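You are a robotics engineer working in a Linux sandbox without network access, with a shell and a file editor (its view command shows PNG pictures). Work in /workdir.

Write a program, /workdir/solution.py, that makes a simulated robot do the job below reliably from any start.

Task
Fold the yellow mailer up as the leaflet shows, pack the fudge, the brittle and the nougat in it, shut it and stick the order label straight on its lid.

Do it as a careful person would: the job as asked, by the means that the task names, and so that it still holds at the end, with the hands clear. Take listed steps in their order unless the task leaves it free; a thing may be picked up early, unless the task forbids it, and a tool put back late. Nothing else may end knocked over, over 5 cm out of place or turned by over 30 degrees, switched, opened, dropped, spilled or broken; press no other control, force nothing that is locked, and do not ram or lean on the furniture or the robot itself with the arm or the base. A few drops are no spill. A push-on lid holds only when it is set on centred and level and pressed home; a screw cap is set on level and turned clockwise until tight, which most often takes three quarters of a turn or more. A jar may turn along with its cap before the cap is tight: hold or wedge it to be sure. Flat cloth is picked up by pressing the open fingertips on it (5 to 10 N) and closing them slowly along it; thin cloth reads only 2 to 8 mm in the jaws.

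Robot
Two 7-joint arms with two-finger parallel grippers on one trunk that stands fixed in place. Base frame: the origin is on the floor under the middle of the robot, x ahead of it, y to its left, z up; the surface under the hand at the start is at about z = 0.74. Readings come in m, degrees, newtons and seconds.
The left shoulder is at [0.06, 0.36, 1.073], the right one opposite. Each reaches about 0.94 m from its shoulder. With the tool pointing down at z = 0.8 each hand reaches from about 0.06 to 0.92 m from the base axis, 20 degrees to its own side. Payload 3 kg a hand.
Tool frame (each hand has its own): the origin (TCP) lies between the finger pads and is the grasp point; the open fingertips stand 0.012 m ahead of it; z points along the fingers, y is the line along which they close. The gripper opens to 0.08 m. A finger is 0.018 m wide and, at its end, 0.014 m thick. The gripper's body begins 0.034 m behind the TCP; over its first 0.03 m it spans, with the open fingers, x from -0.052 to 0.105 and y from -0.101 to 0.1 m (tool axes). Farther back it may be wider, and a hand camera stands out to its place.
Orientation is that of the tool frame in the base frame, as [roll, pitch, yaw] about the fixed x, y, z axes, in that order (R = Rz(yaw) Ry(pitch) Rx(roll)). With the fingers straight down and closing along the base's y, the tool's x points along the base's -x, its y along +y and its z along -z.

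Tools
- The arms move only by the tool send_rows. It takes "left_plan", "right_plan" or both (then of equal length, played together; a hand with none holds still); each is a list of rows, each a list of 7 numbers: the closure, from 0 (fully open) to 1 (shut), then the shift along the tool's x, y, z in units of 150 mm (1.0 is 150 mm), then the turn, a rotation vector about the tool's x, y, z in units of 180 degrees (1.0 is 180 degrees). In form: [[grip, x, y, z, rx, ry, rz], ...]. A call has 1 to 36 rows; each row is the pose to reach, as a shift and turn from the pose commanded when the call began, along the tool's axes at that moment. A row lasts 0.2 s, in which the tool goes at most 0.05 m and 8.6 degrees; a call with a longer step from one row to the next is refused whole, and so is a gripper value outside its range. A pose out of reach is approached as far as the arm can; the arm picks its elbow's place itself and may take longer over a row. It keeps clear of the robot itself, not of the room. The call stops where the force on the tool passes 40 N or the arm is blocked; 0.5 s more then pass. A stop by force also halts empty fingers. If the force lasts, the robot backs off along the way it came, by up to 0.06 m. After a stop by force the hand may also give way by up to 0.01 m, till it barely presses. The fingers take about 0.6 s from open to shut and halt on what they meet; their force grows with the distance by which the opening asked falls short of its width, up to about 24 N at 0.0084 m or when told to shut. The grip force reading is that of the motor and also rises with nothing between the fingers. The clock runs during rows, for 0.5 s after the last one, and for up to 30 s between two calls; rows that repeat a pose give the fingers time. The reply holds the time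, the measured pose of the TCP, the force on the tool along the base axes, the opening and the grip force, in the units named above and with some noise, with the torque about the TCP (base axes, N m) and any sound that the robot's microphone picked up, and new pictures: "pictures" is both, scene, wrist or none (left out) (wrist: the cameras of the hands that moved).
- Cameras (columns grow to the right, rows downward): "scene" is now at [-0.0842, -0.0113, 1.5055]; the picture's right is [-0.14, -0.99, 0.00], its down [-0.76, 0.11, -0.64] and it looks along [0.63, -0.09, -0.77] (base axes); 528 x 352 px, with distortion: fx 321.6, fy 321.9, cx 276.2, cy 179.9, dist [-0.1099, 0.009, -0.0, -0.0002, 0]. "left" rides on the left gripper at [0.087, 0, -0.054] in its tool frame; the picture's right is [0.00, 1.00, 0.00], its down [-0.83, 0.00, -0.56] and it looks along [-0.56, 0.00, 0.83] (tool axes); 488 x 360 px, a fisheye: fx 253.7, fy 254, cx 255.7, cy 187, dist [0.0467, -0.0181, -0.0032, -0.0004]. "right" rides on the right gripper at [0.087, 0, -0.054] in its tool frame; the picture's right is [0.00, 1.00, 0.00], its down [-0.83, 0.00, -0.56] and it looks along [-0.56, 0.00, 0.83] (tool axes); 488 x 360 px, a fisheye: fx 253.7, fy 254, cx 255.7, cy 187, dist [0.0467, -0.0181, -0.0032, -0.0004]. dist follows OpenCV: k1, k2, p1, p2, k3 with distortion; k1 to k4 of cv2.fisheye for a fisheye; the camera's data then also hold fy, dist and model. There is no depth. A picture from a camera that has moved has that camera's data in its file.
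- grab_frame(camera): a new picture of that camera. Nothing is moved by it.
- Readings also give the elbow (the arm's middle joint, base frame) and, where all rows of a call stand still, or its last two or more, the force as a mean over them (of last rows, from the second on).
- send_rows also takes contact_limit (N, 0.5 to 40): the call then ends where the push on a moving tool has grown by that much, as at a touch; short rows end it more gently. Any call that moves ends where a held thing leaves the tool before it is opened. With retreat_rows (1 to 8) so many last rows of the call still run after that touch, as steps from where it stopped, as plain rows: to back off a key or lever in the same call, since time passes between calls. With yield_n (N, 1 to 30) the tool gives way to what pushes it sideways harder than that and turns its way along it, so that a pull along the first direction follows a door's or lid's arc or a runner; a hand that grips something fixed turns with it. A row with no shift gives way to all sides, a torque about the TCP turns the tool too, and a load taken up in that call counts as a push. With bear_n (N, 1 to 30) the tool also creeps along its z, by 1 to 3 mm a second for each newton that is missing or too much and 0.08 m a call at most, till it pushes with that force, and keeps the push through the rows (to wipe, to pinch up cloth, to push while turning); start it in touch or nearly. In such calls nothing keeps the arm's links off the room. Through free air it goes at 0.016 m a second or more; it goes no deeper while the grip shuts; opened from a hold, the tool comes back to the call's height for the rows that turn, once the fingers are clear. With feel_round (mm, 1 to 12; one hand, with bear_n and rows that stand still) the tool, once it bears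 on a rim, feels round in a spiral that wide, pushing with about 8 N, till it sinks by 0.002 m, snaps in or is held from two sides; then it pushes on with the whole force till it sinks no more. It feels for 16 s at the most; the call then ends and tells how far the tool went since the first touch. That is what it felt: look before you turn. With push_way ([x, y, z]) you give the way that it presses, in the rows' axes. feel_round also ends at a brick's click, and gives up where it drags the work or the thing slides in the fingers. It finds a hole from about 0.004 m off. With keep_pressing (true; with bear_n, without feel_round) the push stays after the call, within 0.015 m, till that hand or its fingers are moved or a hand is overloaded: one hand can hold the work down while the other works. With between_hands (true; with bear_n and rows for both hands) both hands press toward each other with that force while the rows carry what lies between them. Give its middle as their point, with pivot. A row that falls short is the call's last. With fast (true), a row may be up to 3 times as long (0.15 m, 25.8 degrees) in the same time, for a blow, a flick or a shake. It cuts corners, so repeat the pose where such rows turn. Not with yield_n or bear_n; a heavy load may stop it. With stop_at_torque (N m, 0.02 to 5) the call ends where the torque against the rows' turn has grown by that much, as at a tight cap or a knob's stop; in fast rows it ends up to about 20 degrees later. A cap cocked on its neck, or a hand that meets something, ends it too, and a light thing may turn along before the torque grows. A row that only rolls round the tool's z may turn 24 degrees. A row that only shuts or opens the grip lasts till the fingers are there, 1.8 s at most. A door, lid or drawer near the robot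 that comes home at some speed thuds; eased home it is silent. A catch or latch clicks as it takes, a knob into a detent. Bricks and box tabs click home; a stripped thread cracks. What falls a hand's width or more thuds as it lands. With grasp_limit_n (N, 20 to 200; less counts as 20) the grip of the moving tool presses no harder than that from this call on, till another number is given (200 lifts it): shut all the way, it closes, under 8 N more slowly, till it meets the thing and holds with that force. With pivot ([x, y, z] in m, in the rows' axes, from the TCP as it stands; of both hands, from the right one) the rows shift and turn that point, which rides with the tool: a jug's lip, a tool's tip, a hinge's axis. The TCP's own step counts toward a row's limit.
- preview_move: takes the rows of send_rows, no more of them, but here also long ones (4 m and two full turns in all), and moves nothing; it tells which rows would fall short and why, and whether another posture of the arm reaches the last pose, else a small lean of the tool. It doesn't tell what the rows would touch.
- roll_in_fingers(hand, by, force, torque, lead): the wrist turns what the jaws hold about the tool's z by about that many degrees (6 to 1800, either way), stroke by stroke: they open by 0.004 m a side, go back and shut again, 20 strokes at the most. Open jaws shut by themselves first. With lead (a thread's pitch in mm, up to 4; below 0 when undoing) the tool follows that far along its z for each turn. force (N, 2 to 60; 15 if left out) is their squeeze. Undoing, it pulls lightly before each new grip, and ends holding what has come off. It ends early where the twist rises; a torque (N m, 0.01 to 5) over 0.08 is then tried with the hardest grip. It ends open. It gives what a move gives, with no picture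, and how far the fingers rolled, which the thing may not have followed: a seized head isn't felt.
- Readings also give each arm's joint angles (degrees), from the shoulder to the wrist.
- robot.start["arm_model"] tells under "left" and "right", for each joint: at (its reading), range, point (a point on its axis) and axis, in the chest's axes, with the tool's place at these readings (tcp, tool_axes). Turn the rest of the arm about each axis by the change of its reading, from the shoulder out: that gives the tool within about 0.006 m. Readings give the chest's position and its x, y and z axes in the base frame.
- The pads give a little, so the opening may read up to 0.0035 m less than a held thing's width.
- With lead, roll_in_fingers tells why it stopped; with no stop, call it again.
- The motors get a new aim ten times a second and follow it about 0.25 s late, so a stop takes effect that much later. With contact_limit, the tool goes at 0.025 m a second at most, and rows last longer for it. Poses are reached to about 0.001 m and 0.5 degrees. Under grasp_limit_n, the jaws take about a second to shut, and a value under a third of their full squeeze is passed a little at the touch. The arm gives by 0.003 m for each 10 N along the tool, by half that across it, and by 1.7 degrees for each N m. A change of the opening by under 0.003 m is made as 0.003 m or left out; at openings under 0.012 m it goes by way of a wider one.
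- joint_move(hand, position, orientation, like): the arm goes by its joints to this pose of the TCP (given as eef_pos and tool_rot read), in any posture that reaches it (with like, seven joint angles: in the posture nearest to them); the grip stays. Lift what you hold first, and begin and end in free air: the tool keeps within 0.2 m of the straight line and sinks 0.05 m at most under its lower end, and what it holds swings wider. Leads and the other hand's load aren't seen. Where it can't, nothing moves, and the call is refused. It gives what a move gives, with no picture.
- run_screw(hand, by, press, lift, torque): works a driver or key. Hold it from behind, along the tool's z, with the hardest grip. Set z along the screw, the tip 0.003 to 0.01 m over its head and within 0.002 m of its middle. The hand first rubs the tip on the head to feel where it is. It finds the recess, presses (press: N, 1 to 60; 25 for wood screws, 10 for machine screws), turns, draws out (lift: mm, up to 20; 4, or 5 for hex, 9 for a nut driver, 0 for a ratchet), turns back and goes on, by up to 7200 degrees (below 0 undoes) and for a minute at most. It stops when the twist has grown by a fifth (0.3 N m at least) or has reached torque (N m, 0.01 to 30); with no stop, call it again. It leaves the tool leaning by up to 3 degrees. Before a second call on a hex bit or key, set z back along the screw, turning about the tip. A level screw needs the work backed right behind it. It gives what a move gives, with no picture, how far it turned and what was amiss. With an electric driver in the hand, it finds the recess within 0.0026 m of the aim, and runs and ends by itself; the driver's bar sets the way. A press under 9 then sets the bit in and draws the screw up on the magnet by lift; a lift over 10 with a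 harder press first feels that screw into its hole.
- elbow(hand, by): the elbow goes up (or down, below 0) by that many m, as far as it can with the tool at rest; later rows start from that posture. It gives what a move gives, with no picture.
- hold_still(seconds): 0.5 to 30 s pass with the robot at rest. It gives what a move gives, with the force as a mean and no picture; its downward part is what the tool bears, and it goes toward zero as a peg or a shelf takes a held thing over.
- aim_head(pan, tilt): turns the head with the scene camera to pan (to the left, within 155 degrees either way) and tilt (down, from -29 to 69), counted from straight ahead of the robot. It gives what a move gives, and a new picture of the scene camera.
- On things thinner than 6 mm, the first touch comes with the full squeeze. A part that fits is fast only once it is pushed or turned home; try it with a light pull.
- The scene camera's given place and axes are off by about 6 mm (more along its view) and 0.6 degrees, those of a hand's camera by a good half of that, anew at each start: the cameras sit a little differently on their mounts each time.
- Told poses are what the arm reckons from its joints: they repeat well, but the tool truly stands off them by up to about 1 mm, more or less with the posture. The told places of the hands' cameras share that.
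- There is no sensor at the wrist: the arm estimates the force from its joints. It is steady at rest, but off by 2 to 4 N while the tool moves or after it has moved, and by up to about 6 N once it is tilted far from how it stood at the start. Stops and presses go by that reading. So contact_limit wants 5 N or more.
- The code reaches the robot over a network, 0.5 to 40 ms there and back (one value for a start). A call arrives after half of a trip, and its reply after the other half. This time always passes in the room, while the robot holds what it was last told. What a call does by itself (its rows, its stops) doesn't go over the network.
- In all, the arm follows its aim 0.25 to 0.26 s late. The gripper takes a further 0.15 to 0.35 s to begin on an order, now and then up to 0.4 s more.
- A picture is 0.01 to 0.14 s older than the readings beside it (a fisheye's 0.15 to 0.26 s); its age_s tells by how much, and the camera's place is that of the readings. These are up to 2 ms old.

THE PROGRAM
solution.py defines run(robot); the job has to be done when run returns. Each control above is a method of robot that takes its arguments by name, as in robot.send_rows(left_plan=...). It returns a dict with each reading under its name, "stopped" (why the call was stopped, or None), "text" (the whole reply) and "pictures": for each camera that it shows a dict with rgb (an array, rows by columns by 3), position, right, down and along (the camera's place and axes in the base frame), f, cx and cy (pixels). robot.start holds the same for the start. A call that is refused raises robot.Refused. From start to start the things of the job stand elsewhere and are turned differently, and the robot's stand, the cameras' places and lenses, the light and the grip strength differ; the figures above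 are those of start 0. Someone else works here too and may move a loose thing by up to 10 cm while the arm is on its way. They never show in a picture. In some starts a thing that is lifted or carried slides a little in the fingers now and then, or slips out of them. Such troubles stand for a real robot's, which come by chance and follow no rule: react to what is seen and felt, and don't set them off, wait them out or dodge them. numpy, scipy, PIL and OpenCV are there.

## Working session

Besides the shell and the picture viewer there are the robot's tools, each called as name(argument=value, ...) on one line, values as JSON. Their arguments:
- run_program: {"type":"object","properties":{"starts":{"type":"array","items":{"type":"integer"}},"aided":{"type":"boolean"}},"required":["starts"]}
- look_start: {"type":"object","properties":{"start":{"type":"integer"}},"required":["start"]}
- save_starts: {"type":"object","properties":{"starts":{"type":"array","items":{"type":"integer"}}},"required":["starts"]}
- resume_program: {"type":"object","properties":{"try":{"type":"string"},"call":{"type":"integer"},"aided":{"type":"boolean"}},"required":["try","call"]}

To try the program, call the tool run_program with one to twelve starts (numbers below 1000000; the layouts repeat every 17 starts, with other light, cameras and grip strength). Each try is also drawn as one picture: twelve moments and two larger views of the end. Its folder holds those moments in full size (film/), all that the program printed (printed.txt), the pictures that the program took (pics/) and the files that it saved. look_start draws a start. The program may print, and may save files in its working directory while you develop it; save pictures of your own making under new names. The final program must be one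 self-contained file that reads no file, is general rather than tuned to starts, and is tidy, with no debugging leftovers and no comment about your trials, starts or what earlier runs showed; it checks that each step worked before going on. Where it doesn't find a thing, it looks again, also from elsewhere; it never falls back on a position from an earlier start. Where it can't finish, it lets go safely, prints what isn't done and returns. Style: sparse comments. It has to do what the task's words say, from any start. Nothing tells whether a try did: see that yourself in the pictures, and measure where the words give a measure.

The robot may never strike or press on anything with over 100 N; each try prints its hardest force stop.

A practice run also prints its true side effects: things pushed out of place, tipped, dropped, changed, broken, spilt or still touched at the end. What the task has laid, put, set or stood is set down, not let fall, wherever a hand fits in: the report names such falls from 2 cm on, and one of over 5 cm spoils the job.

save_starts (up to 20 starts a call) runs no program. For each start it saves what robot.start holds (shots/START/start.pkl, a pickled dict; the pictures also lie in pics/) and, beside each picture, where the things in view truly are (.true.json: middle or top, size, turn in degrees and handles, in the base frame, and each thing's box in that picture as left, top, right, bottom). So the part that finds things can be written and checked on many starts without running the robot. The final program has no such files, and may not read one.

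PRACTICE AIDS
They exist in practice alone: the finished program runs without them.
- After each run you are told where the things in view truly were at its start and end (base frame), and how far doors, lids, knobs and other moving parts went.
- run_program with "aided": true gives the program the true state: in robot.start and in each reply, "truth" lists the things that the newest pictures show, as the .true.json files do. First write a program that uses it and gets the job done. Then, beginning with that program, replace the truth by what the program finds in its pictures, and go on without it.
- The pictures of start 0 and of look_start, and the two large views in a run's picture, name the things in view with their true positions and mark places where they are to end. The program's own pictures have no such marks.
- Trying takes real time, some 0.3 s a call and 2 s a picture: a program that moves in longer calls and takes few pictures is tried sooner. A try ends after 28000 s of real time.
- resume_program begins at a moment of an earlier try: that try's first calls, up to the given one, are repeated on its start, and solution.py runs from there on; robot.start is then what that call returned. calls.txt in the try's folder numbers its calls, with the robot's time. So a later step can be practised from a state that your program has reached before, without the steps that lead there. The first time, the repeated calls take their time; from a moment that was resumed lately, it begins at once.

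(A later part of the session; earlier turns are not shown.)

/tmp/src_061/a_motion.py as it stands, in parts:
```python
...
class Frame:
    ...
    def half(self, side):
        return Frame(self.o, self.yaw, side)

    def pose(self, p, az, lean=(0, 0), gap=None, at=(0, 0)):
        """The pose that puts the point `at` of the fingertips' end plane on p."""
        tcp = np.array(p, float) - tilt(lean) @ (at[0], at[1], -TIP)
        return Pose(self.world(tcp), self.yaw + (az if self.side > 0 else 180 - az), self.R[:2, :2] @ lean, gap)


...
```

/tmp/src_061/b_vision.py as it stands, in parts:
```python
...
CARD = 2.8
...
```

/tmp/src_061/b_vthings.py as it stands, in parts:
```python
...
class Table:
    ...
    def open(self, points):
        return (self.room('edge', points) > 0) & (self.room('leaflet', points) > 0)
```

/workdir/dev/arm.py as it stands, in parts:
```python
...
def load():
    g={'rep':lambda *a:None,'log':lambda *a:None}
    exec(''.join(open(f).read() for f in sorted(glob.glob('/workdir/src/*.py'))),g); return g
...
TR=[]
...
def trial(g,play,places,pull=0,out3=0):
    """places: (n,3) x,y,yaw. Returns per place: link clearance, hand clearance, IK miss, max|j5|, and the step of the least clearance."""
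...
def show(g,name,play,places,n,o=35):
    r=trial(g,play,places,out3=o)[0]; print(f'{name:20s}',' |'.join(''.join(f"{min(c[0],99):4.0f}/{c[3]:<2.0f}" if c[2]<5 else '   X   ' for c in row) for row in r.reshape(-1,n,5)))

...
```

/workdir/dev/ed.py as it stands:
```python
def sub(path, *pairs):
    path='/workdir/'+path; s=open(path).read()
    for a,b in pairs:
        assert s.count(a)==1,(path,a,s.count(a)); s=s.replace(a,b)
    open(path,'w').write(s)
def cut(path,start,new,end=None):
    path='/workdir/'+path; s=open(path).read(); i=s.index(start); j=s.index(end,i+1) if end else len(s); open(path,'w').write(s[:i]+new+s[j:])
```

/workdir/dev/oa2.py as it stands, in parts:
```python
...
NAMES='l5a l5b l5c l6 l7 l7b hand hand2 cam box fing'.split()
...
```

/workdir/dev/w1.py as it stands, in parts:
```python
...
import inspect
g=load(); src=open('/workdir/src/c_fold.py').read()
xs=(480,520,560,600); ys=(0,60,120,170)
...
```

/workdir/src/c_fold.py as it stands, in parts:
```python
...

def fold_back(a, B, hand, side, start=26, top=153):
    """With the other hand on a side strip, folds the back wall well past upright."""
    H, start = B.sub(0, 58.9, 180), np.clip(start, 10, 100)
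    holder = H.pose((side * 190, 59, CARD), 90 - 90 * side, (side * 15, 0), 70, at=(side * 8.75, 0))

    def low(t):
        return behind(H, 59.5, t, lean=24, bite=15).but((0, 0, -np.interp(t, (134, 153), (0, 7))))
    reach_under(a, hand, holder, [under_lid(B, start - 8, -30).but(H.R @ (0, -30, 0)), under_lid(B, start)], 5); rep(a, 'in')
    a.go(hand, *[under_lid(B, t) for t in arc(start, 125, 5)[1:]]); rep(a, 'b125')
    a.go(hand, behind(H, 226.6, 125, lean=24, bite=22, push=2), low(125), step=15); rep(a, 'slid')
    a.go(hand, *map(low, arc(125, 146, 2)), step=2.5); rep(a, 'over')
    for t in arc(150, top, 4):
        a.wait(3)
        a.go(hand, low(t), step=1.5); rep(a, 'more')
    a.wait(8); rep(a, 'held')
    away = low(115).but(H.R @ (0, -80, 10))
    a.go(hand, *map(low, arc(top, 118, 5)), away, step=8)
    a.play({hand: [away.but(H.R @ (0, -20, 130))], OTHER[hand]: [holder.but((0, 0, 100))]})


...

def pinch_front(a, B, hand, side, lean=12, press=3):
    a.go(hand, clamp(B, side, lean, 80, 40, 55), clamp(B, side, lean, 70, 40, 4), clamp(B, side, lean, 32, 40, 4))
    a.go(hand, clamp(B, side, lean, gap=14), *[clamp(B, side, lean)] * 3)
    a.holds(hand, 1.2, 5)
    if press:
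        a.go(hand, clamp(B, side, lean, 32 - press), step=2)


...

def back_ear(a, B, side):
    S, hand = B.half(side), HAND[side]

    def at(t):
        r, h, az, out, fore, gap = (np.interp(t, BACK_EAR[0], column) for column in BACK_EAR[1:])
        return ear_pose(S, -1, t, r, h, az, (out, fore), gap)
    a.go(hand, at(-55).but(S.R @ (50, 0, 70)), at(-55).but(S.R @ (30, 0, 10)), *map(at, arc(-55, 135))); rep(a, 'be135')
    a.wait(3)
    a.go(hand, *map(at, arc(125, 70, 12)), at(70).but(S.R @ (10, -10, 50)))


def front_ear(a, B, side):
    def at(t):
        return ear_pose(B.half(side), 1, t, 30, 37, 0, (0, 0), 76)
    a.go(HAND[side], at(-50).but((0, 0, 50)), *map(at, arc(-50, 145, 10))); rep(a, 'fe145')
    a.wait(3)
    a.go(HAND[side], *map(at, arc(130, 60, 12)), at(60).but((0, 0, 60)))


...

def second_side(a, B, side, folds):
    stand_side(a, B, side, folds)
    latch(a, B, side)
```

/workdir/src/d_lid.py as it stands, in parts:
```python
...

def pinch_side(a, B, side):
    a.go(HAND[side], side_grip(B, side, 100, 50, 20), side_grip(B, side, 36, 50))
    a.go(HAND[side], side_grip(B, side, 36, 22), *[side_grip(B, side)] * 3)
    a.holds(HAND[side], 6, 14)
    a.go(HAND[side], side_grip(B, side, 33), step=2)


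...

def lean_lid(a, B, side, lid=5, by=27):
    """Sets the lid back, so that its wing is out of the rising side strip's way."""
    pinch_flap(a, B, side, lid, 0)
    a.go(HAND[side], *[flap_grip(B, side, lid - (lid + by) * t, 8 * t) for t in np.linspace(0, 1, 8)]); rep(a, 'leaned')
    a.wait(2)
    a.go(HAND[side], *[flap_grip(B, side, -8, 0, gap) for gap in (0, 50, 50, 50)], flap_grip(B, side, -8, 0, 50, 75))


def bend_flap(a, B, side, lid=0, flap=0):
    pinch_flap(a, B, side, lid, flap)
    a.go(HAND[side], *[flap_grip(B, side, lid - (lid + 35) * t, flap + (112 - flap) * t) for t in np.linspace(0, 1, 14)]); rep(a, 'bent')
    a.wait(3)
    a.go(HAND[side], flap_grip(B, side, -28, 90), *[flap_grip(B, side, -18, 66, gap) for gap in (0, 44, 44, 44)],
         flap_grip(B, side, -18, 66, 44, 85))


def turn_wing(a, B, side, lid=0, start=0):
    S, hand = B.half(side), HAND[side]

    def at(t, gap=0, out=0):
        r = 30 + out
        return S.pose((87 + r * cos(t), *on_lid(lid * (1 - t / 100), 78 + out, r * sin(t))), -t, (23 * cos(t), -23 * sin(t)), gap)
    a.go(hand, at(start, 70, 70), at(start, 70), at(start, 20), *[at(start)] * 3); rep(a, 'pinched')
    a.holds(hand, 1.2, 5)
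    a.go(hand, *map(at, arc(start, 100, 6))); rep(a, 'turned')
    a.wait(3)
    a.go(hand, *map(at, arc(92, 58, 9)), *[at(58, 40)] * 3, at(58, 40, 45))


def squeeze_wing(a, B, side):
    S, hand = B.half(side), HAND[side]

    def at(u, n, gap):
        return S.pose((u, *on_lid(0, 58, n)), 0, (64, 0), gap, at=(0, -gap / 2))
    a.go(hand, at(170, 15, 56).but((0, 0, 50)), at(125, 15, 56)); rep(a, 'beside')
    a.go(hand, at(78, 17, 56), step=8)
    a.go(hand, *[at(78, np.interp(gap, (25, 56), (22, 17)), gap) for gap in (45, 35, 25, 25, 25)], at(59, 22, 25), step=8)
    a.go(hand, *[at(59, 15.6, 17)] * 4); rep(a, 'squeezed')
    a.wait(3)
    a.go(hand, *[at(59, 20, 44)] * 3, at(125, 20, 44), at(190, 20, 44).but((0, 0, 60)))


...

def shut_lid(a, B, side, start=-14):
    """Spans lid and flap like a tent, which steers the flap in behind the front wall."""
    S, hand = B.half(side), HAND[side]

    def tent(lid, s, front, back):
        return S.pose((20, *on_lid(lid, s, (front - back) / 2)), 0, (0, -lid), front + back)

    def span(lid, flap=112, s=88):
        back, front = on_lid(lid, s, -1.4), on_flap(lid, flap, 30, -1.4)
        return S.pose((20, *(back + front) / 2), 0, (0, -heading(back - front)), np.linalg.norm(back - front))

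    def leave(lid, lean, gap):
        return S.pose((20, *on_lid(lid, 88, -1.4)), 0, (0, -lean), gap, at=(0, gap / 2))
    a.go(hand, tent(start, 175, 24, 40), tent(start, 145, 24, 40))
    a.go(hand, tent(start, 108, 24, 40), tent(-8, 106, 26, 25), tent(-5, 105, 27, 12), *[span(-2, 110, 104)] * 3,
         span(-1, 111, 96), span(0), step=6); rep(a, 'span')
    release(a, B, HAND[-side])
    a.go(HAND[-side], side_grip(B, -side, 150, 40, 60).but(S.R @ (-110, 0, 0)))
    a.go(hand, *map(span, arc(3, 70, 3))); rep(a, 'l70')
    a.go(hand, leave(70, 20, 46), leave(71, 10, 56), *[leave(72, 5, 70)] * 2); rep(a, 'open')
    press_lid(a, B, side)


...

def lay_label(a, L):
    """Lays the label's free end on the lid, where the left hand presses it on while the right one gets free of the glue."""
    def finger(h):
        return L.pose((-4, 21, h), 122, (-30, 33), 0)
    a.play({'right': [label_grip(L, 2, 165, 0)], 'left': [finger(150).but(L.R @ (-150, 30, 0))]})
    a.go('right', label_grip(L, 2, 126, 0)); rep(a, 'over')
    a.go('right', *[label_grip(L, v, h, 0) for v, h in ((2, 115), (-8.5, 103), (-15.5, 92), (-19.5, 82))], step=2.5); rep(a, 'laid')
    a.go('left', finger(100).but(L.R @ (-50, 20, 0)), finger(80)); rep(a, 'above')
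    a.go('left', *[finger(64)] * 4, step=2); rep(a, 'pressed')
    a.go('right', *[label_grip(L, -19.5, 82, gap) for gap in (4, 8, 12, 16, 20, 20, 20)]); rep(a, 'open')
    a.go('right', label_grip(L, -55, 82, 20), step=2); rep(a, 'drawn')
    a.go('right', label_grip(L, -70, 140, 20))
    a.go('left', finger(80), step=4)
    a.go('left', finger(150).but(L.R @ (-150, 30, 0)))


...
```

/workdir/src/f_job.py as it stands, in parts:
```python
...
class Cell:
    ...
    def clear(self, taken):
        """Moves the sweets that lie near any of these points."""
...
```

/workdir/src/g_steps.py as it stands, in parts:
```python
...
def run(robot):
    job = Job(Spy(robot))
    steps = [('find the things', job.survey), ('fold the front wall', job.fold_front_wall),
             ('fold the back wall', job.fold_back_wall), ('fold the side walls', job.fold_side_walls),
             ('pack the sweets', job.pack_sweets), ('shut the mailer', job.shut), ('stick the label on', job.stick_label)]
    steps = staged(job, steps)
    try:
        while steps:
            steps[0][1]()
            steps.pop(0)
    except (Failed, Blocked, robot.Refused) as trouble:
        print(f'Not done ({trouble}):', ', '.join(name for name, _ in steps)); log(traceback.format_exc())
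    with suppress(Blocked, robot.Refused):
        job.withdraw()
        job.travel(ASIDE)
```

```bash
cd /workdir; ls runs/059_start14 | head -20; ls /tmp/src_* -d; grep -A16 "^def latch" runs/059_start14/solution.py; grep -h -E "^(opened|home|pressed|STOP)" runs/047_start9/log.txt | cut -c1-220 | head; RUN=061 P=1 W=250 ./lg 11 | sed -n '/^poked/,$p' | sed -E 's/ (lfe|rfe|lbe|rbe|llw|rlw|tf|fw)=-?[0-9]+//g; s/<[^>]*>//; s/ l\[.*//'  | head -12
```

```text
calls.txt
cell0.pkl
cell1.pkl
cell2.pkl
cell3.pkl
cell4.pkl
cell5.pkl
film
film.png
log.txt
look001.pkl
look002.pkl
look003.pkl
look004.pkl
look005.pkl
look006.pkl
look007.pkl
look008.pkl
look009.pkl
look010.pkl
/tmp/src_061
def latch(a, B, side):
    """Takes the inner wall down, squeezes it to the outer one and presses until its tabs click into the slots."""
    S, hand, clicks = B.half(side), HAND[side], a.clicks
    a.go(hand, astride(S, 82, 22, 42, -7), step=6); rep(a, 'down')
    a.go(hand, *[astride(S, 100.5 - gap / 2, 22, gap, -7) for gap in (35, 28, 21, 14, 14)]); rep(a, 'near')
    for _ in range(3):
        a.go(hand, *[astride(S, 95, 22, 0, -3)] * 6); rep(a, 'shut')
        a.go(hand, astride(S, 95, 11, 0, -3), step=1.6, patience=1); rep(a, 'pressed')
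        a.go(hand, *[astride(S, 95, 12, 20)] * 5, patience=1); rep(a, 'opened')
        a.go(hand, astride(S, 95, 8, 20), step=1.6, patience=1); rep(a, 'home')
        a.go(hand, astride(S, 95, 22, 20), step=5)
        if a.clicks >= clicks + 2:
            break
    a.go(hand, astride(S, 93, 90, 30))


def first_side(a, B, side, lid=0):
pressed 214.2 rfe=90 row=90 riw=105 llw=4.4 rwt=75 rbe=90 fw=89 rlw=-1.2 lbe=-18 bw=91 [621,2,742 y-89.0 t0]  L[-124.7,55.0,141.5] F[-1.3,3.4,0.0] g0.0/21 R[95.0,-25.9,31.7] F[4.7,-3.7,23.6] g9.5/28  
opened 215.7 rfe=90 riw=96 row=90 llw=3.5 rwt=83 rbe=90 fw=89 lbe=-18 rlw=-1.2 bw=91 [621,2,741 y-89.0 t0]  L[-124.7,55.2,141.3] F[-1.3,3.1,0.6] g0.0/20 R[94.4,-25.7,30.7] F[-0.2,-0.7,13.1] g20.4/0  heard: click, click 
home! 216.6 rfe=90 riw=92 row=90 llw=3.5 rwt=89 rbe=90 fw=89 lbe=-18 rlw=-1.2 bw=91 [621,2,742 y-89.0 t0]  L[-124.7,55.1,141.3] F[-1.1,3.2,0.5] g0.0/21 R[94.0,-25.8,30.1] F[-0.1,-2.6,19.1] g20.4/0  
pressed 284.9 lfe=90 low=90 liw=108 rfe=90 lwt=72 lbe=90 riw=90 row=90 rwt=89 fw=90 [620,-1,742 y-89.0 t0]  L[-95.2,-25.5,31.3] F[-0.3,-5.8,22.2] g9.5/28 R[74.2,-58.3,43.0] F[1.2,1.5,-1.1] g2.7/28  
opened 286.4 lfe=90 low=90 liw=92 rfe=90 lwt=88 lbe=90 riw=90 row=90 rwt=89 fw=90 [620,0,742 y-89.0 t0]  L[-95.0,-25.3,29.6] F[3.0,-1.0,12.5] g20.4/0 R[74.6,-58.6,43.2] F[-1.0,1.2,0.7] g2.7/28  heard: click, click 
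home! 287.3 lfe=90 liw=90 low=90 rfe=90 lwt=90 lbe=90 riw=90 row=90 rwt=89 fw=90 [620,0,742 y-89.0 t0]  L[-94.6,-25.3,29.3] F[1.5,-1.7,19.9] g20.4/0 R[74.6,-58.6,43.1] F[-1.9,1.4,0.3] g2.7/28  
poked 392.7 riw=48 rwt=66 row=87   L[-127,59,140] F[-0.5,1.5,0.1] g0.0/27 R[80,-26,64] F[2.4,-1.5,2.8] g44.1/0
down 394.9 riw=68 row=88 rwt=79   L[-125,63,140] F[-0.7,1.4,-0.8] g0.0/27 R[81,-26,34] F[-1.5,-1.4,0.9] g41.4/2
near 396.6 riw=110 rwt=69   L[-125,59,140] F[-0.6,1.6,-0.8] g0.0/27 R[93,-26,35] F[-0.6,-1.8,0.2] g12.9/7
STOP stopped in row 1 (right hand): the held thing left the tool off 1 396.9 riw=110 rwt=69   L[-125,59,140] F[-0.9,1.5,-0.5] g0.0/28 R[93,-26,35] F[-0.4,-2.1,2.5] g12.3/6
palm 398.1 riw=106 rwt=70   L[-124,62,140] F[-0.4,1.6,-0.5] g0.0/27 R[93,-26,32] F[1.1,-2.0,4.5] g14.1/2
shut 399.8 riw=111 rwt=69   L[-124,59,140] F[-0.6,2.1,-0.4] g0.0/27 R[95,-26,32] F[0.3,-2.6,5.3] g9.6/34
pressed 401.4 riw=111 rwt=69   L[-124,59,140] F[-0.7,2.0,-0.6] g0.0/27 R[95,-26,32] F[3.3,-7.1,19] g9.6/34
opened 403.6 riw=100 rwt=68   L[-127,63,140] F[-1.0,0.8,-0.7] g0.0/27 R[90,-26,32] F[0.0,-2.2,0.9] g20.1/1
home 404.5 rwt=75   L[-127,63,141] F[-1.0,1.0,-0.1] g0.0/27 R[90,-25,32] F[-1.3,-8.6,24] g21.3/4
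STOP stopped in row 3 (right hand): the held thing left the tool off 1 406.5 riw=107 rwt=69   L[-125,62,140] F[-0.2,0.4,-0.2] g0.0/27 R[92,-27,34] F[-0.3,-1.2,-0.1] g14.1/2
palm 407.6 riw=106 rwt=69   L[-124,63,140] F[-0.2,0.6,0.2] g0.0/27 R[92,-26,32] F[1.1,-1.5,7.7] g14.1/2
shut 409.4 riw=111 rwt=69 l=8   L[-123,61,140] F[-0.3,0.9,-0.2] g0.0/27 R[94,-27,32] F[-0.2,-2.5,7.1] g9.9/35
```

```bash
cd /workdir; RUN=061 P=1 W=230 ./lg 7 | awk '{print}' | grep -n "" | sed -n '30,62p' | cut -c1-230; for s in 0 1 2 3 4 6 7 8 9 11 12 13; do echo -n "$s: "; grep '####' runs/061_start$s/log.txt | sed -E 's/#### //; s/ done, call [0-9]+,//; s/fold the //; s/, rt=[0-9]+//' | tr '\n' ';'; echo " plans $(grep -c '^plan' runs/061_start$s/log.txt) sweets $(grep -c '^gripped' runs/061_start$s/log.txt)"; done
```

```text
30:#### fold the front wall done, call 97, t=140.1,
31:== elbow 145.4 lfe=-32 rfe=-32 <651,-134 y15 t0>  l[-14,-38,18,157,13,60,-76] r[21,2,-22,127,0,51,-91] left hand: row 1
32:look#8 call 107 t=149.7 share=0.98 [-0.7,1.0,-0.4]
33:== crack_back('left',) 149.7 lfe=-32 rfe=-32 <651,-134 y15 t0>  L[1.1,304,93] F[-1.7,-1.9,-0.8] g0.0/29 R[-1.4,-28,96] F[0.4,-1.7,1.9] g69.9/0 l[-8,26,28,126,-23,32,-18] r[30,33,-12,109,4,38,-87]
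34:hold 156.0 lfe=-32 rfe=-32 <652,-135 y15 t0>  L[0.1,298,13] F[-0.6,-1.5,0.7] g0.0/29 R[-1.2,-25,15] F[-4.9,-2.2,16] g70.2/0
35:pre 156.8 lfe=-32 rfe=-32 <652,-135 y15 t0>  L[0.4,297,13] F[-0.5,2.1,0.1] g0.0/28 R[-0.9,-25,15] F[-4.2,-2.4,16] g70.2/0
36:top 163.1 bw=4 lfe=-32 rfe=-32 <652,-136 y15 t0>  L[0.3,253,144] F[-1.0,-1.3,-0.1] g0.0/28 R[-0.5,-25,15] F[-3.4,-2.5,16] g70.2/0
37:hold 167.7 bw=4 lfe=-32 rfe=-32 <652,-135 y15 t0>  L[-0.1,304,73] F[-1.0,-3.0,0.5] g0.0/28 R[-0.5,-25,15] F[-2.3,-6.1,15] g70.2/1
38:in 171.2 bw=4 lfe=-32 rfe=-32 <652,-135 y15 t0>  L[-0.1,294,16] F[-0.3,-1.1,-0.7] g39.7/0 R[-0.4,-25,15] F[-1.6,-5.7,15] g69.9/0
39:STOP  off 20 177.5 bw=67 l=11 rfe=-32 lfe=-32 <656,-144 y11 t1>  L[-8.9,127,207] F[-1.8,27,-6.1] g39.7/0 R[1.1,-22,17] F[-7.9,-4.3,13] g69.0/0 l[-24,42,58,114,-21,20,-38] r[29,43,-11,107,6,30,-88] left hand: row 29 (row 29: the
40:BLOCKED out of reach
41:== unwound 191.6 rfe=-32 lfe=-32 bw=23 <651,-135 y13 t22>  R[1.3,-19,142] F[0.5,-2.7,2.5] g80.0/0 l[36,-41,-30,156,-22,62,-47] r[32,29,-13,109,3,43,-87]
42:== elbow 192.8 rfe=-32 lfe=-32 bw=23 <651,-135 y13 t22>  R[1.3,-19,141] F[0.4,-2.3,2.9] g80.0/0 l[18,-36,-12,157,-8,59,-58] r[32,29,-13,109,3,44,-87] left hand: row 1
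43:== unwound 197.9 lfe=-32 <651,-135 y13 t22>  l[18,-36,-12,157,-9,59,-58] r[36,-40,-30,156,-21,62,-47]
44:== elbow 199.1 lfe=-32 <651,-135 y13 t22>  l[18,-36,-12,157,-9,59,-58] r[18,-36,-13,157,-9,59,-58] right hand: row 1
45:look#9 call 134 t=202.4 share=0.59 [-0.8,-4.1,0.4] fw=94/88 bw=0/23 l=-1/-1 rbe=0 lbe=-0
46:sweet#10 fudge [-1.1,-0.1,0.0]
47:gripped 217.9 lfe=-32 <651,-135 y13 t22>  L[81,415,19] F[0.4,-1.9,0.0] g37.7/12
48:STOP stopped in row 4 (left hand): the held thing left the tool off 1 220.2 lfe=-32 rfe=-32 <651,-135 y13 t22>  L[161,528,42] F[-0.2,-2.4,0.1] g34.5/0 l[1,40,-6,107,8,34,-133] r[23,2,-23,127,1,51,-91]
49:down 221.8 lfe=-32 rfe=-32 <651,-135 y13 t22>  L[162,527,20] F[-0.7,-1.0,0.3] g34.5/0
50:look#11 call 157 t=230.8 share=0.55 [-0.4,-1.5,0.2] bw=9/23
51:look#12 call 162 t=234.1 share=0.58 [-0.6,-1.5,-0.5] bw=8/23
52:== crack_back('left',) 234.1 lfe=-32 rfe=-32 bw=23 <649,-124 y17 t15>  L[4.0,303,92] F[-1.5,-1.9,-0.5] g0.0/30 R[-1.9,-29,96] F[-0.4,-1.3,2.2] g69.9/0 l[26,22,-5,129,4,29,-36] r[31,34,-12,108,4,39,-88]
53:hold 241.4 bw=13 lfe=-32 l=-3 rfe=-32 <651,-127 y17 t0>  L[0.7,299,13] F[-0.2,-1.9,0.8] g0.0/30 R[-1.3,-24,15] F[-5.4,-3.7,15] g70.2/0
54:pre 242.1 bw=13 lfe=-32 l=-3 rfe=-32 <651,-127 y17 t0>  L[0.8,298,13] F[-0.6,2.7,1.5] g0.0/30 R[-1.2,-25,15] F[-5.1,-3.8,15] g70.2/0
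55:top 248.2 bw=36 lfe=-32 rfe=-32 <652,-127 y17 t0>  L[-0.5,253,144] F[-0.3,-0.0,-0.3] g0.0/31 R[-2.1,-24,15] F[-1.9,-3.0,14] g69.9/0
56:hold 252.8 bw=28 lfe=-32 rfe=-32 <652,-127 y17 t0>  L[-0.2,305,72] F[-1.6,-1.7,0.4] g0.0/30 R[-2.1,-24,15] F[-2.2,-6.6,14] g69.9/0
57:in 257.8 bw=18 lfe=-32 rfe=-32 <651,-126 y17 t0>  L[0.9,293,16] F[-0.3,-2.9,0.2] g40.3/0 R[-1.7,-25,15] F[-1.9,-5.4,14] g69.9/0
58:STOP  off 22 264.1 bw=69 l=10 rfe=-32 lfe=-32 <654,-132 y13 t1>  L[-7.1,124,206] F[1.2,23,-7.7] g40.3/0 R[-0.2,-25,17] F[-6.8,-3.9,10] g69.0/0 l[-9,30,44,117,17,17,-64] r[29,43,-10,106,5,31,-88] left hand: row 29 (row 29: the o
59:BLOCKED out of reach
60:== unwound 277.0 fw=87 lfe=-32 rfe=-32 bw=26 <652,-127 y16 t25>  R[-1.9,-18,142] F[0.2,-1.6,1.4] g80.0/0 l[36,-41,-30,156,-22,62,-47] r[32,29,-12,108,3,44,-87]
61:== elbow 278.2 fw=87 lfe=-32 rfe=-32 bw=26 <652,-127 y16 t25>  R[-2.0,-18,142] F[-0.1,-1.6,1.3] g80.0/0 l[18,-36,-13,157,-9,59,-57] r[32,29,-12,108,3,44,-87] left hand: row 1
62:== unwound 283.4 lfe=-32 fw=87 <652,-127 y16 t25>  l[18,-36,-13,157,-9,59,-58] r[36,-40,-30,156,-22,62,-47]
0: find the things t=16.0;front wall t=182.0;back wall t=307.4;    f(); pickle.dump(state(c),open(f'cell{i}.pkl','wb')); log(f'{name} done, call {c.robot.n}, t={c.arms.reply["time_s"]}, rt={time.time()-T0:.0f}'); plans 2 sweets 4
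1: find the things t=13.2;front wall t=153.9;    f(); pickle.dump(state(c),open(f'cell{i}.pkl','wb')); log(f'{name} done, call {c.robot.n}, t={c.arms.reply["time_s"]}, rt={time.time()-T0:.0f}'); plans 1 sweets 2
2: find the things t=14.2;front wall t=202.5;back wall t=309.8;    f(); pickle.dump(state(c),open(f'cell{i}.pkl','wb')); log(f'{name} done, call {c.robot.n}, t={c.arms.reply["time_s"]}, rt={time.time()-T0:.0f}'); plans 2 sweets 3
3: find the things t=14.4;front wall t=129.6;back wall t=238.2;    f(); pickle.dump(state(c),open(f'cell{i}.pkl','wb')); log(f'{name} done, call {c.robot.n}, t={c.arms.reply["time_s"]}, rt={time.time()-T0:.0f}'); plans 2 sweets 3
4: find the things t=13.9;front wall t=131.4;back wall t=233.5;    f(); pickle.dump(state(c),open(f'cell{i}.pkl','wb')); log(f'{name} done, call {c.robot.n}, t={c.arms.reply["time_s"]}, rt={time.time()-T0:.0f}'); plans 2 sweets 0
6: find the things t=12.4;front wall t=164.5;back wall t=455.2;    f(); pickle.dump(state(c),open(f'cell{i}.pkl','wb')); log(f'{name} done, call {c.robot.n}, t={c.arms.reply["time_s"]}, rt={time.time()-T0:.0f}'); plans 4 sweets 3
7: find the things t=14.6;front wall t=140.1;back wall t=480.4;    f(); pickle.dump(state(c),open(f'cell{i}.pkl','wb')); log(f'{name} done, call {c.robot.n}, t={c.arms.reply["time_s"]}, rt={time.time()-T0:.0f}'); plans 4 sweets 3
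8: find the things t=13.1;front wall t=153.9;    f(); pickle.dump(state(c),open(f'cell{i}.pkl','wb')); log(f'{name} done, call {c.robot.n}, t={c.arms.reply["time_s"]}, rt={time.time()-T0:.0f}'); plans 6 sweets 2
9: find the things t=13.6;front wall t=89.0;back wall t=192.3;    f(); pickle.dump(state(c),open(f'cell{i}.pkl','wb')); log(f'{name} done, call {c.robot.n}, t={c.arms.reply["time_s"]}, rt={time.time()-T0:.0f}'); plans 2 sweets 3
11: find the things t=13.1;front wall t=155.6;back wall t=272.6;    f(); pickle.dump(state(c),open(f'cell{i}.pkl','wb')); log(f'{name} done, call {c.robot.n}, t={c.arms.reply["time_s"]}, rt={time.time()-T0:.0f}'); plans 2 sweets 2
12: find the things t=12.9;front wall t=133.0;back wall t=238.7;    f(); pickle.dump(state(c),open(f'cell{i}.pkl','wb')); log(f'{name} done, call {c.robot.n}, t={c.arms.reply["time_s"]}, rt={time.time()-T0:.0f}'); plans 2 sweets 2
13: find the things t=12.3;front wall t=168.0;    f(); pickle.dump(state(c),open(f'cell{i}.pkl','wb')); log(f'{name} done, call {c.robot.n}, t={c.arms.reply["time_s"]}, rt={time.time()-T0:.0f}'); plans 1 sweets 2
```

```bash
cd /workdir; python - <<'EOF'
exec(open('dev/ed.py').read())
sub('src/c_fold.py',
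("""    H, start = B.sub(0, 58.9, 180), np.clip(start, 10, 100)
    holder = H.pose((side * 190, 59, CARD), 90 - 90 * side, (side * 15, 0), 70, at=(side * 8.75, 0))
""","""    holder = B.half(-side).pose((194, 0, CARD), 0, (4, 0), 70, at=(8.75, 0))
    B = B.sub(25 * side, 0)
    H, start = B.sub(0, 58.9, 180), np.clip(start, 10, 100)
"""))
EOF
cd dev; cat > w2.py <<'EOF'
from arm import *
g=load(); G=type('G',(),g)
xs=(500,530,560,590); ys=(-60,0,60,100,140)
def run(name,play,o,yaw=-90): show(g,name,play,[(x,y,yaw) for x in xs for y in ys],len(ys),o)
run('fold_back',lambda a,B:g['fold_back'](a,B,'right',-1),12,180)
F={'lid':-2,**{(n,s):0 for n in('outer','top','inner') for s in(1,-1)}}
H=g['HAND']
for s in (1,-1):
  for n in ('back_ear','front_ear','lean_lid','first_side' if s>0 else 'second_side'):
    run(f'{n}{s}',lambda a,B:(g['pinch_front'](a,B,H[-s],-s),g[n](a,B,s,*([F] if 'side' in n else []))),50)
for s in (1,-1):
  for n in ('turn_wing','squeeze_wing')+(('bend_flap','shut_lid') if s>0 else ()):
    run(f'{n}{s}',lambda a,B:(g['pinch_side'](a,B,-s),g[n](a,B,s)),50)
for o in (0,-15): run('lay',lambda a,B:g['lay_label'](a,B.sub(24,0)),{'left':20,'right':o})
EOF
python w2.py
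```

```text
fold_back              62/3   54/3   43/6   37/9   23/17 |  57/2   48/3   39/4   34/6   31/10 |  53/2   44/2   36/3   32/5   30/7  |  48/2   40/2   34/3   31/3   29/4 
back_ear1              -4/7   12/6  -11/5  -29/7  -35/7  |   4/5   20/4    8/4   -7/5  -17/6  |  12/4   23/3   17/3   10/3    4/4  |  20/3   23/3   17/3   16/3   14/3 
front_ear1              X      X     77/5   52/7   32/7  |  99/8   99/5   94/4   70/5   48/6  |  99/5   99/4   99/3   84/3   67/4  |  99/4   99/3   94/2   87/2   75/3 
lean_lid1              99/6   99/6   99/6   77/7   58/9  |  99/6   99/7   99/8   95/10  74/14 |  99/7   99/9   99/12   X      X    |  99/9   99/13   X      X      X   
first_side1            99/7   92/9   51/10  30/9   19/9  |  95/7   87/7   65/8   45/8   30/8  |  85/6   77/6   68/7   57/7   45/6  |  77/5   69/5   61/6   57/6   51/5 
back_ear-1            -11/5   12/6   -4/7  -12/8  -16/7  |   8/4   20/4    4/5   -5/5  -11/5  |  17/3   23/3   12/4    3/4   -4/4  |  17/3   23/3   20/3   12/4    4/4 
front_ear-1            77/5    X      X     93/34   X    |  94/4   99/5   99/8   99/14   X    |  99/3   99/4   99/5    X     99/9  |  94/2   99/3   99/4   99/5   99/6 
lean_lid-1             99/6   99/6   99/6   99/5   93/5  |  99/8   99/7   99/6   99/6   98/6  |  99/12  99/9   99/7   99/7   99/7  |   X     99/13  99/9   99/8   99/8 
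second_side-1          51/8   92/6   99/7   99/8   96/9  |  61/6   87/5   95/5   98/6   90/6  |  61/5   74/5   85/5   89/5   84/5  |  53/5   64/4   74/4   80/5   81/5 
turn_wing1             59/7   72/5   20/11   X      X    |  60/5   74/4   88/6    X      X    |  61/4   76/4   89/4   91/5   92/6  |  62/4   76/3   87/3   93/4   94/5 
squeeze_wing1          99/4   99/5   99/11   X      X    |  99/3   99/4   99/6    X      X    |  99/2   99/3   99/4   99/5   99/6  |  99/2   99/3   99/3   99/4   99/5 
bend_flap1             65/10  67/8   -8/11   X      X    |  65/9   67/8   69/6    X      X    |  65/9   67/7   69/6   71/6   73/6  |  65/9   67/8   69/6   71/6   73/5 
shut_lid1              65/10  73/12  48/14   X      X    |  64/10  71/10  74/13   X      X    |  63/10  69/8   74/11   X      X    |  61/10  67/8    X      X      X   
turn_wing-1            20/11  72/5   59/7   51/8   39/11 |  88/6   74/4   60/5   50/5   41/6  |  89/4   76/4   61/4   51/5   40/5  |  87/3   76/3   62/4   52/4   41/5 
squeeze_wing-1         99/11  99/5   99/4   99/3   99/2  |  99/6   99/4   99/3   99/2   99/2  |  99/4   99/3   99/2   99/2   99/2  |  99/3   99/3   99/2   99/2   99/2 
lay                    82/3   80/3   79/3    X      X    |  83/3   81/3   79/3    X      X    |  85/3   82/3    X      X      X    |  86/3   83/3    X      X      X   
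lay                    82/4   80/3   79/3   79/2    X    |  83/3   81/3   79/3   79/2    X    |  85/3   82/3   80/3   79/2    X    |  86/3   83/3   81/2   80/2    X   
```

```bash
cd /workdir/dev; cat > w2.py <<'EOF'
from arm import *
g=load()
xs=(500,530,560,590); ys=(-60,0,60,100,140)
def run(name,play,o,yaw=-90): show(g,name,play,[(x,y,yaw) for x in xs for y in ys],len(ys),o)
H=g['HAND']
for s in (1,-1):
  p=lambda a,B:(g['pinch_front'](a,B,H[-s],-s),g['back_ear'](a,B,s))
  TR.clear(); trial(g,p,[(540,100,-90)],out3=50); d,q=min(TR,key=lambda t:min(t[0][0][:4].min(),t[0][0][:,:4].min())); e=d[0].copy(); e[4:,4:]=999; i,j=np.unravel_index(e.argmin(),e.shape); print(e.min(),NAMES[i],NAMES[j],{h:q[h][0].round() for h in q},[k for k,t in enumerate(TR) if t[0] is d],len(TR))
  for lean,o in ((12,(60,60)),(12,(50,70)),(12,(70,70)),(12,(30,70)),(20,(50,60))):
    run(f'be{s} {lean} {o}',lambda a,B:(g['pinch_front'](a,B,H[-s],-s,lean),g['back_ear'](a,B,s)),{H[-s]:o[0],H[s]:o[1]})
for w in (-105,-75):
  for s in (1,-1): run(f'be{s} yaw{w}',lambda a,B:(g['pinch_front'](a,B,H[-s],-s),g['back_ear'](a,B,s)),50,w)
EOF
python w2.py; cd ..; grep -h '^plan' runs/061_start*/log.txt | grep ' None [0-9.]* now' | sed -E 's/rt=[0-9]+ //' 
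```

```text
0.012259943298445819 l5c l5c {'left': array([-15.,  26.,  32., 146., -11.,   9., -66.]), 'right': array([ 58.,  39., -17., 114.,  30.,  16.,  12.])} [66] 89
be1 12 (60, 60)        -1/7   16/6   -4/5  -18/7  -22/10 |   8/5   26/4   21/4    2/5   -8/6  |  18/4   35/3   28/3   20/3   13/4  |  26/3   37/3   34/3   34/3   25/3 
be1 12 (50, 70)         4/6   22/5   -7/5  -22/7  -25/7  |  14/5   30/4   14/4    1/5   -5/6  |  23/4   28/3   26/3   21/3   17/4  |  32/3   30/3   28/2   29/2   30/3 
be1 12 (70, 70)       -76/6  -91/5   -4/5   -6/8  -22/5  | -82/5  -82/4  -57/3    4/5    3/6  |  23/4  -77/3  -51/3  -33/3    X    |  32/3   48/3  -47/2  -30/2  -13/3 
be1 12 (30, 70)         4/6  -16/5  -42/4  -48/4  -42/4  |  10/5  -11/4  -29/3  -33/3  -29/4  |  10/4   -5/3  -16/2  -19/3  -17/3  |  11/3    1/3   -6/2   -8/2   -6/2 
be1 20 (50, 60)        22/7  -24/6  -50/5  -37/4  -17/4  |  25/5   -6/4  -30/4  -28/4  -18/5  |  28/4    5/3  -11/3  -15/4  -10/4  |  32/3   14/3    1/3    0/3    3/3 
-2.3953555117508643 l5c l7 {'right': array([  8.,  37.,  30., 125., -26.,  16., -34.]), 'left': array([ 33.,  28.,  -6., 133.,  42.,   6., -19.])} [66] 89
be-1 12 (60, 60)       -4/5   16/6   -1/7  -10/7  -15/7  |  22/4   26/4    8/5   -1/5   -8/5  |  28/3   35/3   18/4    9/4    1/4  |  34/3   37/3   26/3   17/3   10/4 
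be-1 12 (50, 70)       -7/5   22/5    4/6   -5/6  -11/6  |  14/4   30/4   14/5    4/5   -3/5  |  26/3   28/3   23/4   14/4    6/4  |  28/2   30/3   32/3   22/3   13/3 
be-1 12 (70, 70)       -4/5  -91/5  -76/6   -5/6  -11/6  | -57/3  -82/4  -82/5    4/5   -3/5  | -52/3  -77/3   23/4   14/4    6/4  | -47/2   48/3   32/3   22/3   13/3 
be-1 12 (30, 70)      -42/4  -16/5    4/6   -5/6  -11/6  | -29/3  -10/4   10/5    4/5   -3/5  | -16/2   -5/3   10/4   14/4    6/4  |  -6/2    1/3   12/3   19/3   13/3 
be-1 20 (50, 60)      -50/5  -24/6   22/7   15/7   10/7  | -30/4   -6/4   25/5   22/5   16/5  | -11/3    5/3   28/4   31/4   24/4  |   1/3   15/3   32/3   38/3   31/4 
be1 yaw-105             X      X      X    -33/15 -26/7  |   X      X    -15/8  -15/4  -11/4  |  -4/11 -11/6   -9/4   -4/3    3/3  |  -5/4   -9/4   -5/3    1/3    9/3 
be-1 yaw-105           19/5    3/4  -10/4  -15/4  -17/4  |  24/4    9/3   -4/4  -10/4  -15/4  |  27/4   14/3    2/3   -5/3  -11/3  |  29/3   17/3    5/3   -1/3   -7/3 
be1 yaw-75            -10/4    3/4   20/5   -2/5  -26/6  |  -4/4    9/3   24/4   21/4   -4/5  |   2/3   14/3   27/4   37/4   20/4  |   5/3   17/3   29/3   38/3   35/3 
be-1 yaw-75             X      X      X     57/13   X    | -15/8    X      X      X      X    |  -9/4  -11/6   -4/11   3/11   4/11 |  -5/3   -9/4   -4/4    1/5    8/5 
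plan ('left', -1) 17 [550,21,-91] None 0.0 now 10518.5
plan ('left', -1) 17 [521,34,-86] None 0.0 now 10574.1
plan ('left', -1) 17 [552,-1.2,-90] None 0.0 now 10532.4
plan ('left', -1) 14 [553,-37,-90] None 0.0 now 10340.6
plan ('left', -1) 12 [517,125,-96] None 0.5 now 10291.5
plan ('left', -1) 18 [541,35,-95] None 0.1 now 10664.7
plan ('left', -1) 14 [493,6.9,-85] None 0.0 now 10388.9
plan ('right', 1) 18 [571,-50,-90] None 0.0 now 10601.3
plan ('left', -1) 13 [522,99,-94] None 0.0 now 10325.4
```

```bash
cd /workdir/dev; cat > w2.py <<'EOF'
from arm import *
g=load()
xs=(490,520,550,580); ys=(-60,0,60,100,140)
def run(name,play,o,yaw=-90): show(g,name,play,[(x,y,yaw) for x in xs for y in ys],len(ys),o)
H=g['HAND']
for leans,az in (((24,22,20),(-45,-75,-84)),((26,26,26),(-45,-75,-84)),((26,24,22),(-40,-62,-70))):
  g['BACK_EAR'][4,-3:]=leans; g['BACK_EAR'][3,-3:]=az
  for s in (1,-1):
   for lean,o in ((12,(50,50)),(12,(40,40)),(12,(58,58))):
    run(f'be{s} {leans[2]} {az[2]} {o[0]}',lambda a,B:(g['pinch_front'](a,B,H[-s],-s,lean),g['back_ear'](a,B,s)),{H[-s]:o[0],H[s]:o[1]})
EOF
python w2.py; grep -l "BACK_EAR\|back_ear" *.py
```

```text
be1 20 -84 50          64/11  34/15  22/6   -9/7  -26/7  |  34/5   37/5   35/4    8/5   -6/7  |  36/4   44/4   44/3   29/4   16/5  |  42/3   52/3   44/3   38/3   31/3 
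be1 20 -84 40          63/10  63/6   15/11 -17/6  -38/5  |  34/7   35/6   17/5   -5/5  -19/6  |  34/5   40/4   20/4    4/3   -6/4  |  38/4   43/4   22/3   12/3    5/3 
be1 20 -84 58          37/8   34/7   22/6   -2/8  -14/8  |  34/5   41/4   38/4   14/6    4/7  |  39/4   50/3   49/3   36/4   23/5  |  46/3   56/3   60/3   47/3   39/3 
be-1 20 -84 50         22/6   34/14  64/11  66/12  47/13 |  35/4   37/5   34/5   35/5   36/5  |  44/3   44/4   36/4   34/4   34/4  |  44/3   52/3   42/3   38/4   35/4 
be-1 20 -84 40         15/11  63/6   63/10  64/18  67/11 |  17/5   35/6   34/7   36/6   38/6  |  20/4   40/4   34/5   34/5   34/5  |  22/3   43/4   38/4   35/4   34/4 
be-1 20 -84 58         22/6   34/7   37/8   40/7   42/6  |  38/4   41/4   34/5   34/5   34/4  |  49/3   50/3   39/4   36/4   34/4  |  60/3   56/3   46/3   41/3   38/3 
be1 26 -84 50           X     70/8   48/5   15/7  -10/7  |  63/4   60/3   59/4   28/5    9/7  |  60/3   63/3   65/3   46/4   30/5  |  62/3   68/2   63/2   54/3   44/3 
be1 26 -84 40          87/12  86/6    X     15/6  -17/5  |  67/6   61/5   48/4   19/5   -2/6  |  61/4   60/4   45/3   24/3    9/4  |  60/3   63/3   43/3   29/2   19/3 
be1 26 -84 58          69/4   61/4   45/6   18/8    2/8  |  60/3   61/3   59/4   32/6   17/7  |  61/2   67/3   68/3   52/4   36/5  |  65/2   71/2   78/3   62/3   51/3 
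be-1 26 -84 50         48/5   70/8    X     91/15  82/8  |  59/4   60/3   63/4   66/4   68/4  |  65/3   63/3   60/3   60/3   61/3  |  63/2   68/2   62/3   60/3   60/3 
be-1 26 -84 40          X     86/6   87/12  89/10  99/10 |  48/4   61/5   67/6   70/6   72/5  |  45/3   60/4   61/4   62/4   64/4  |  43/3   63/3   60/3   60/3   61/3 
be-1 26 -84 58         45/6   61/4   69/4   73/4   74/4  |  59/4   61/3   60/3   61/3   63/3  |  68/3   67/3   61/2   60/3   60/3  |  78/3   71/2   65/2   62/2   61/3 
be1 22 -70 50          56/16  44/9   28/6   -4/7  -21/7  |  42/5   45/5   39/4   13/5    1/7  |  45/4   53/3   49/3   35/4   23/5  |  52/3   61/3   50/3   44/3   38/3 
be1 22 -70 40          71/13  69/7   26/15 -10/6  -34/5  |  44/7   43/6   22/5   -1/5  -14/6  |  43/4   47/4   25/3    9/3    0/4  |  46/4   48/3   27/3   17/3   11/3 
be1 22 -70 58          45/6   43/6   26/6    3/8   -6/8  |  43/4   51/4   43/4   21/6   11/7  |  50/3   60/3   55/3   43/4   30/5  |  57/3   67/3   67/3   54/3   46/3 
be-1 22 -70 50         28/6   44/9   56/15  58/12  60/8  |  39/4   45/5   42/5   44/5   45/5  |  49/3   53/3   45/4   43/4   42/4  |  50/3   61/3   52/3   47/3   45/3 
be-1 22 -70 40         26/15  69/7   71/13  72/12   X    |  22/5   43/6   44/7   47/6   49/6  |  25/3   47/4   43/4   42/4   43/4  |  27/3   48/3   46/4   44/4   43/4 
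be-1 22 -70 58         26/6   43/6   45/6   48/6   49/5  |  43/4   51/4   43/4   42/4   43/4  |  55/3   60/3   50/3   46/3   44/3  |  67/3   67/3   57/3   52/3   48/3 
fake.py
g1.py
w2.py
```

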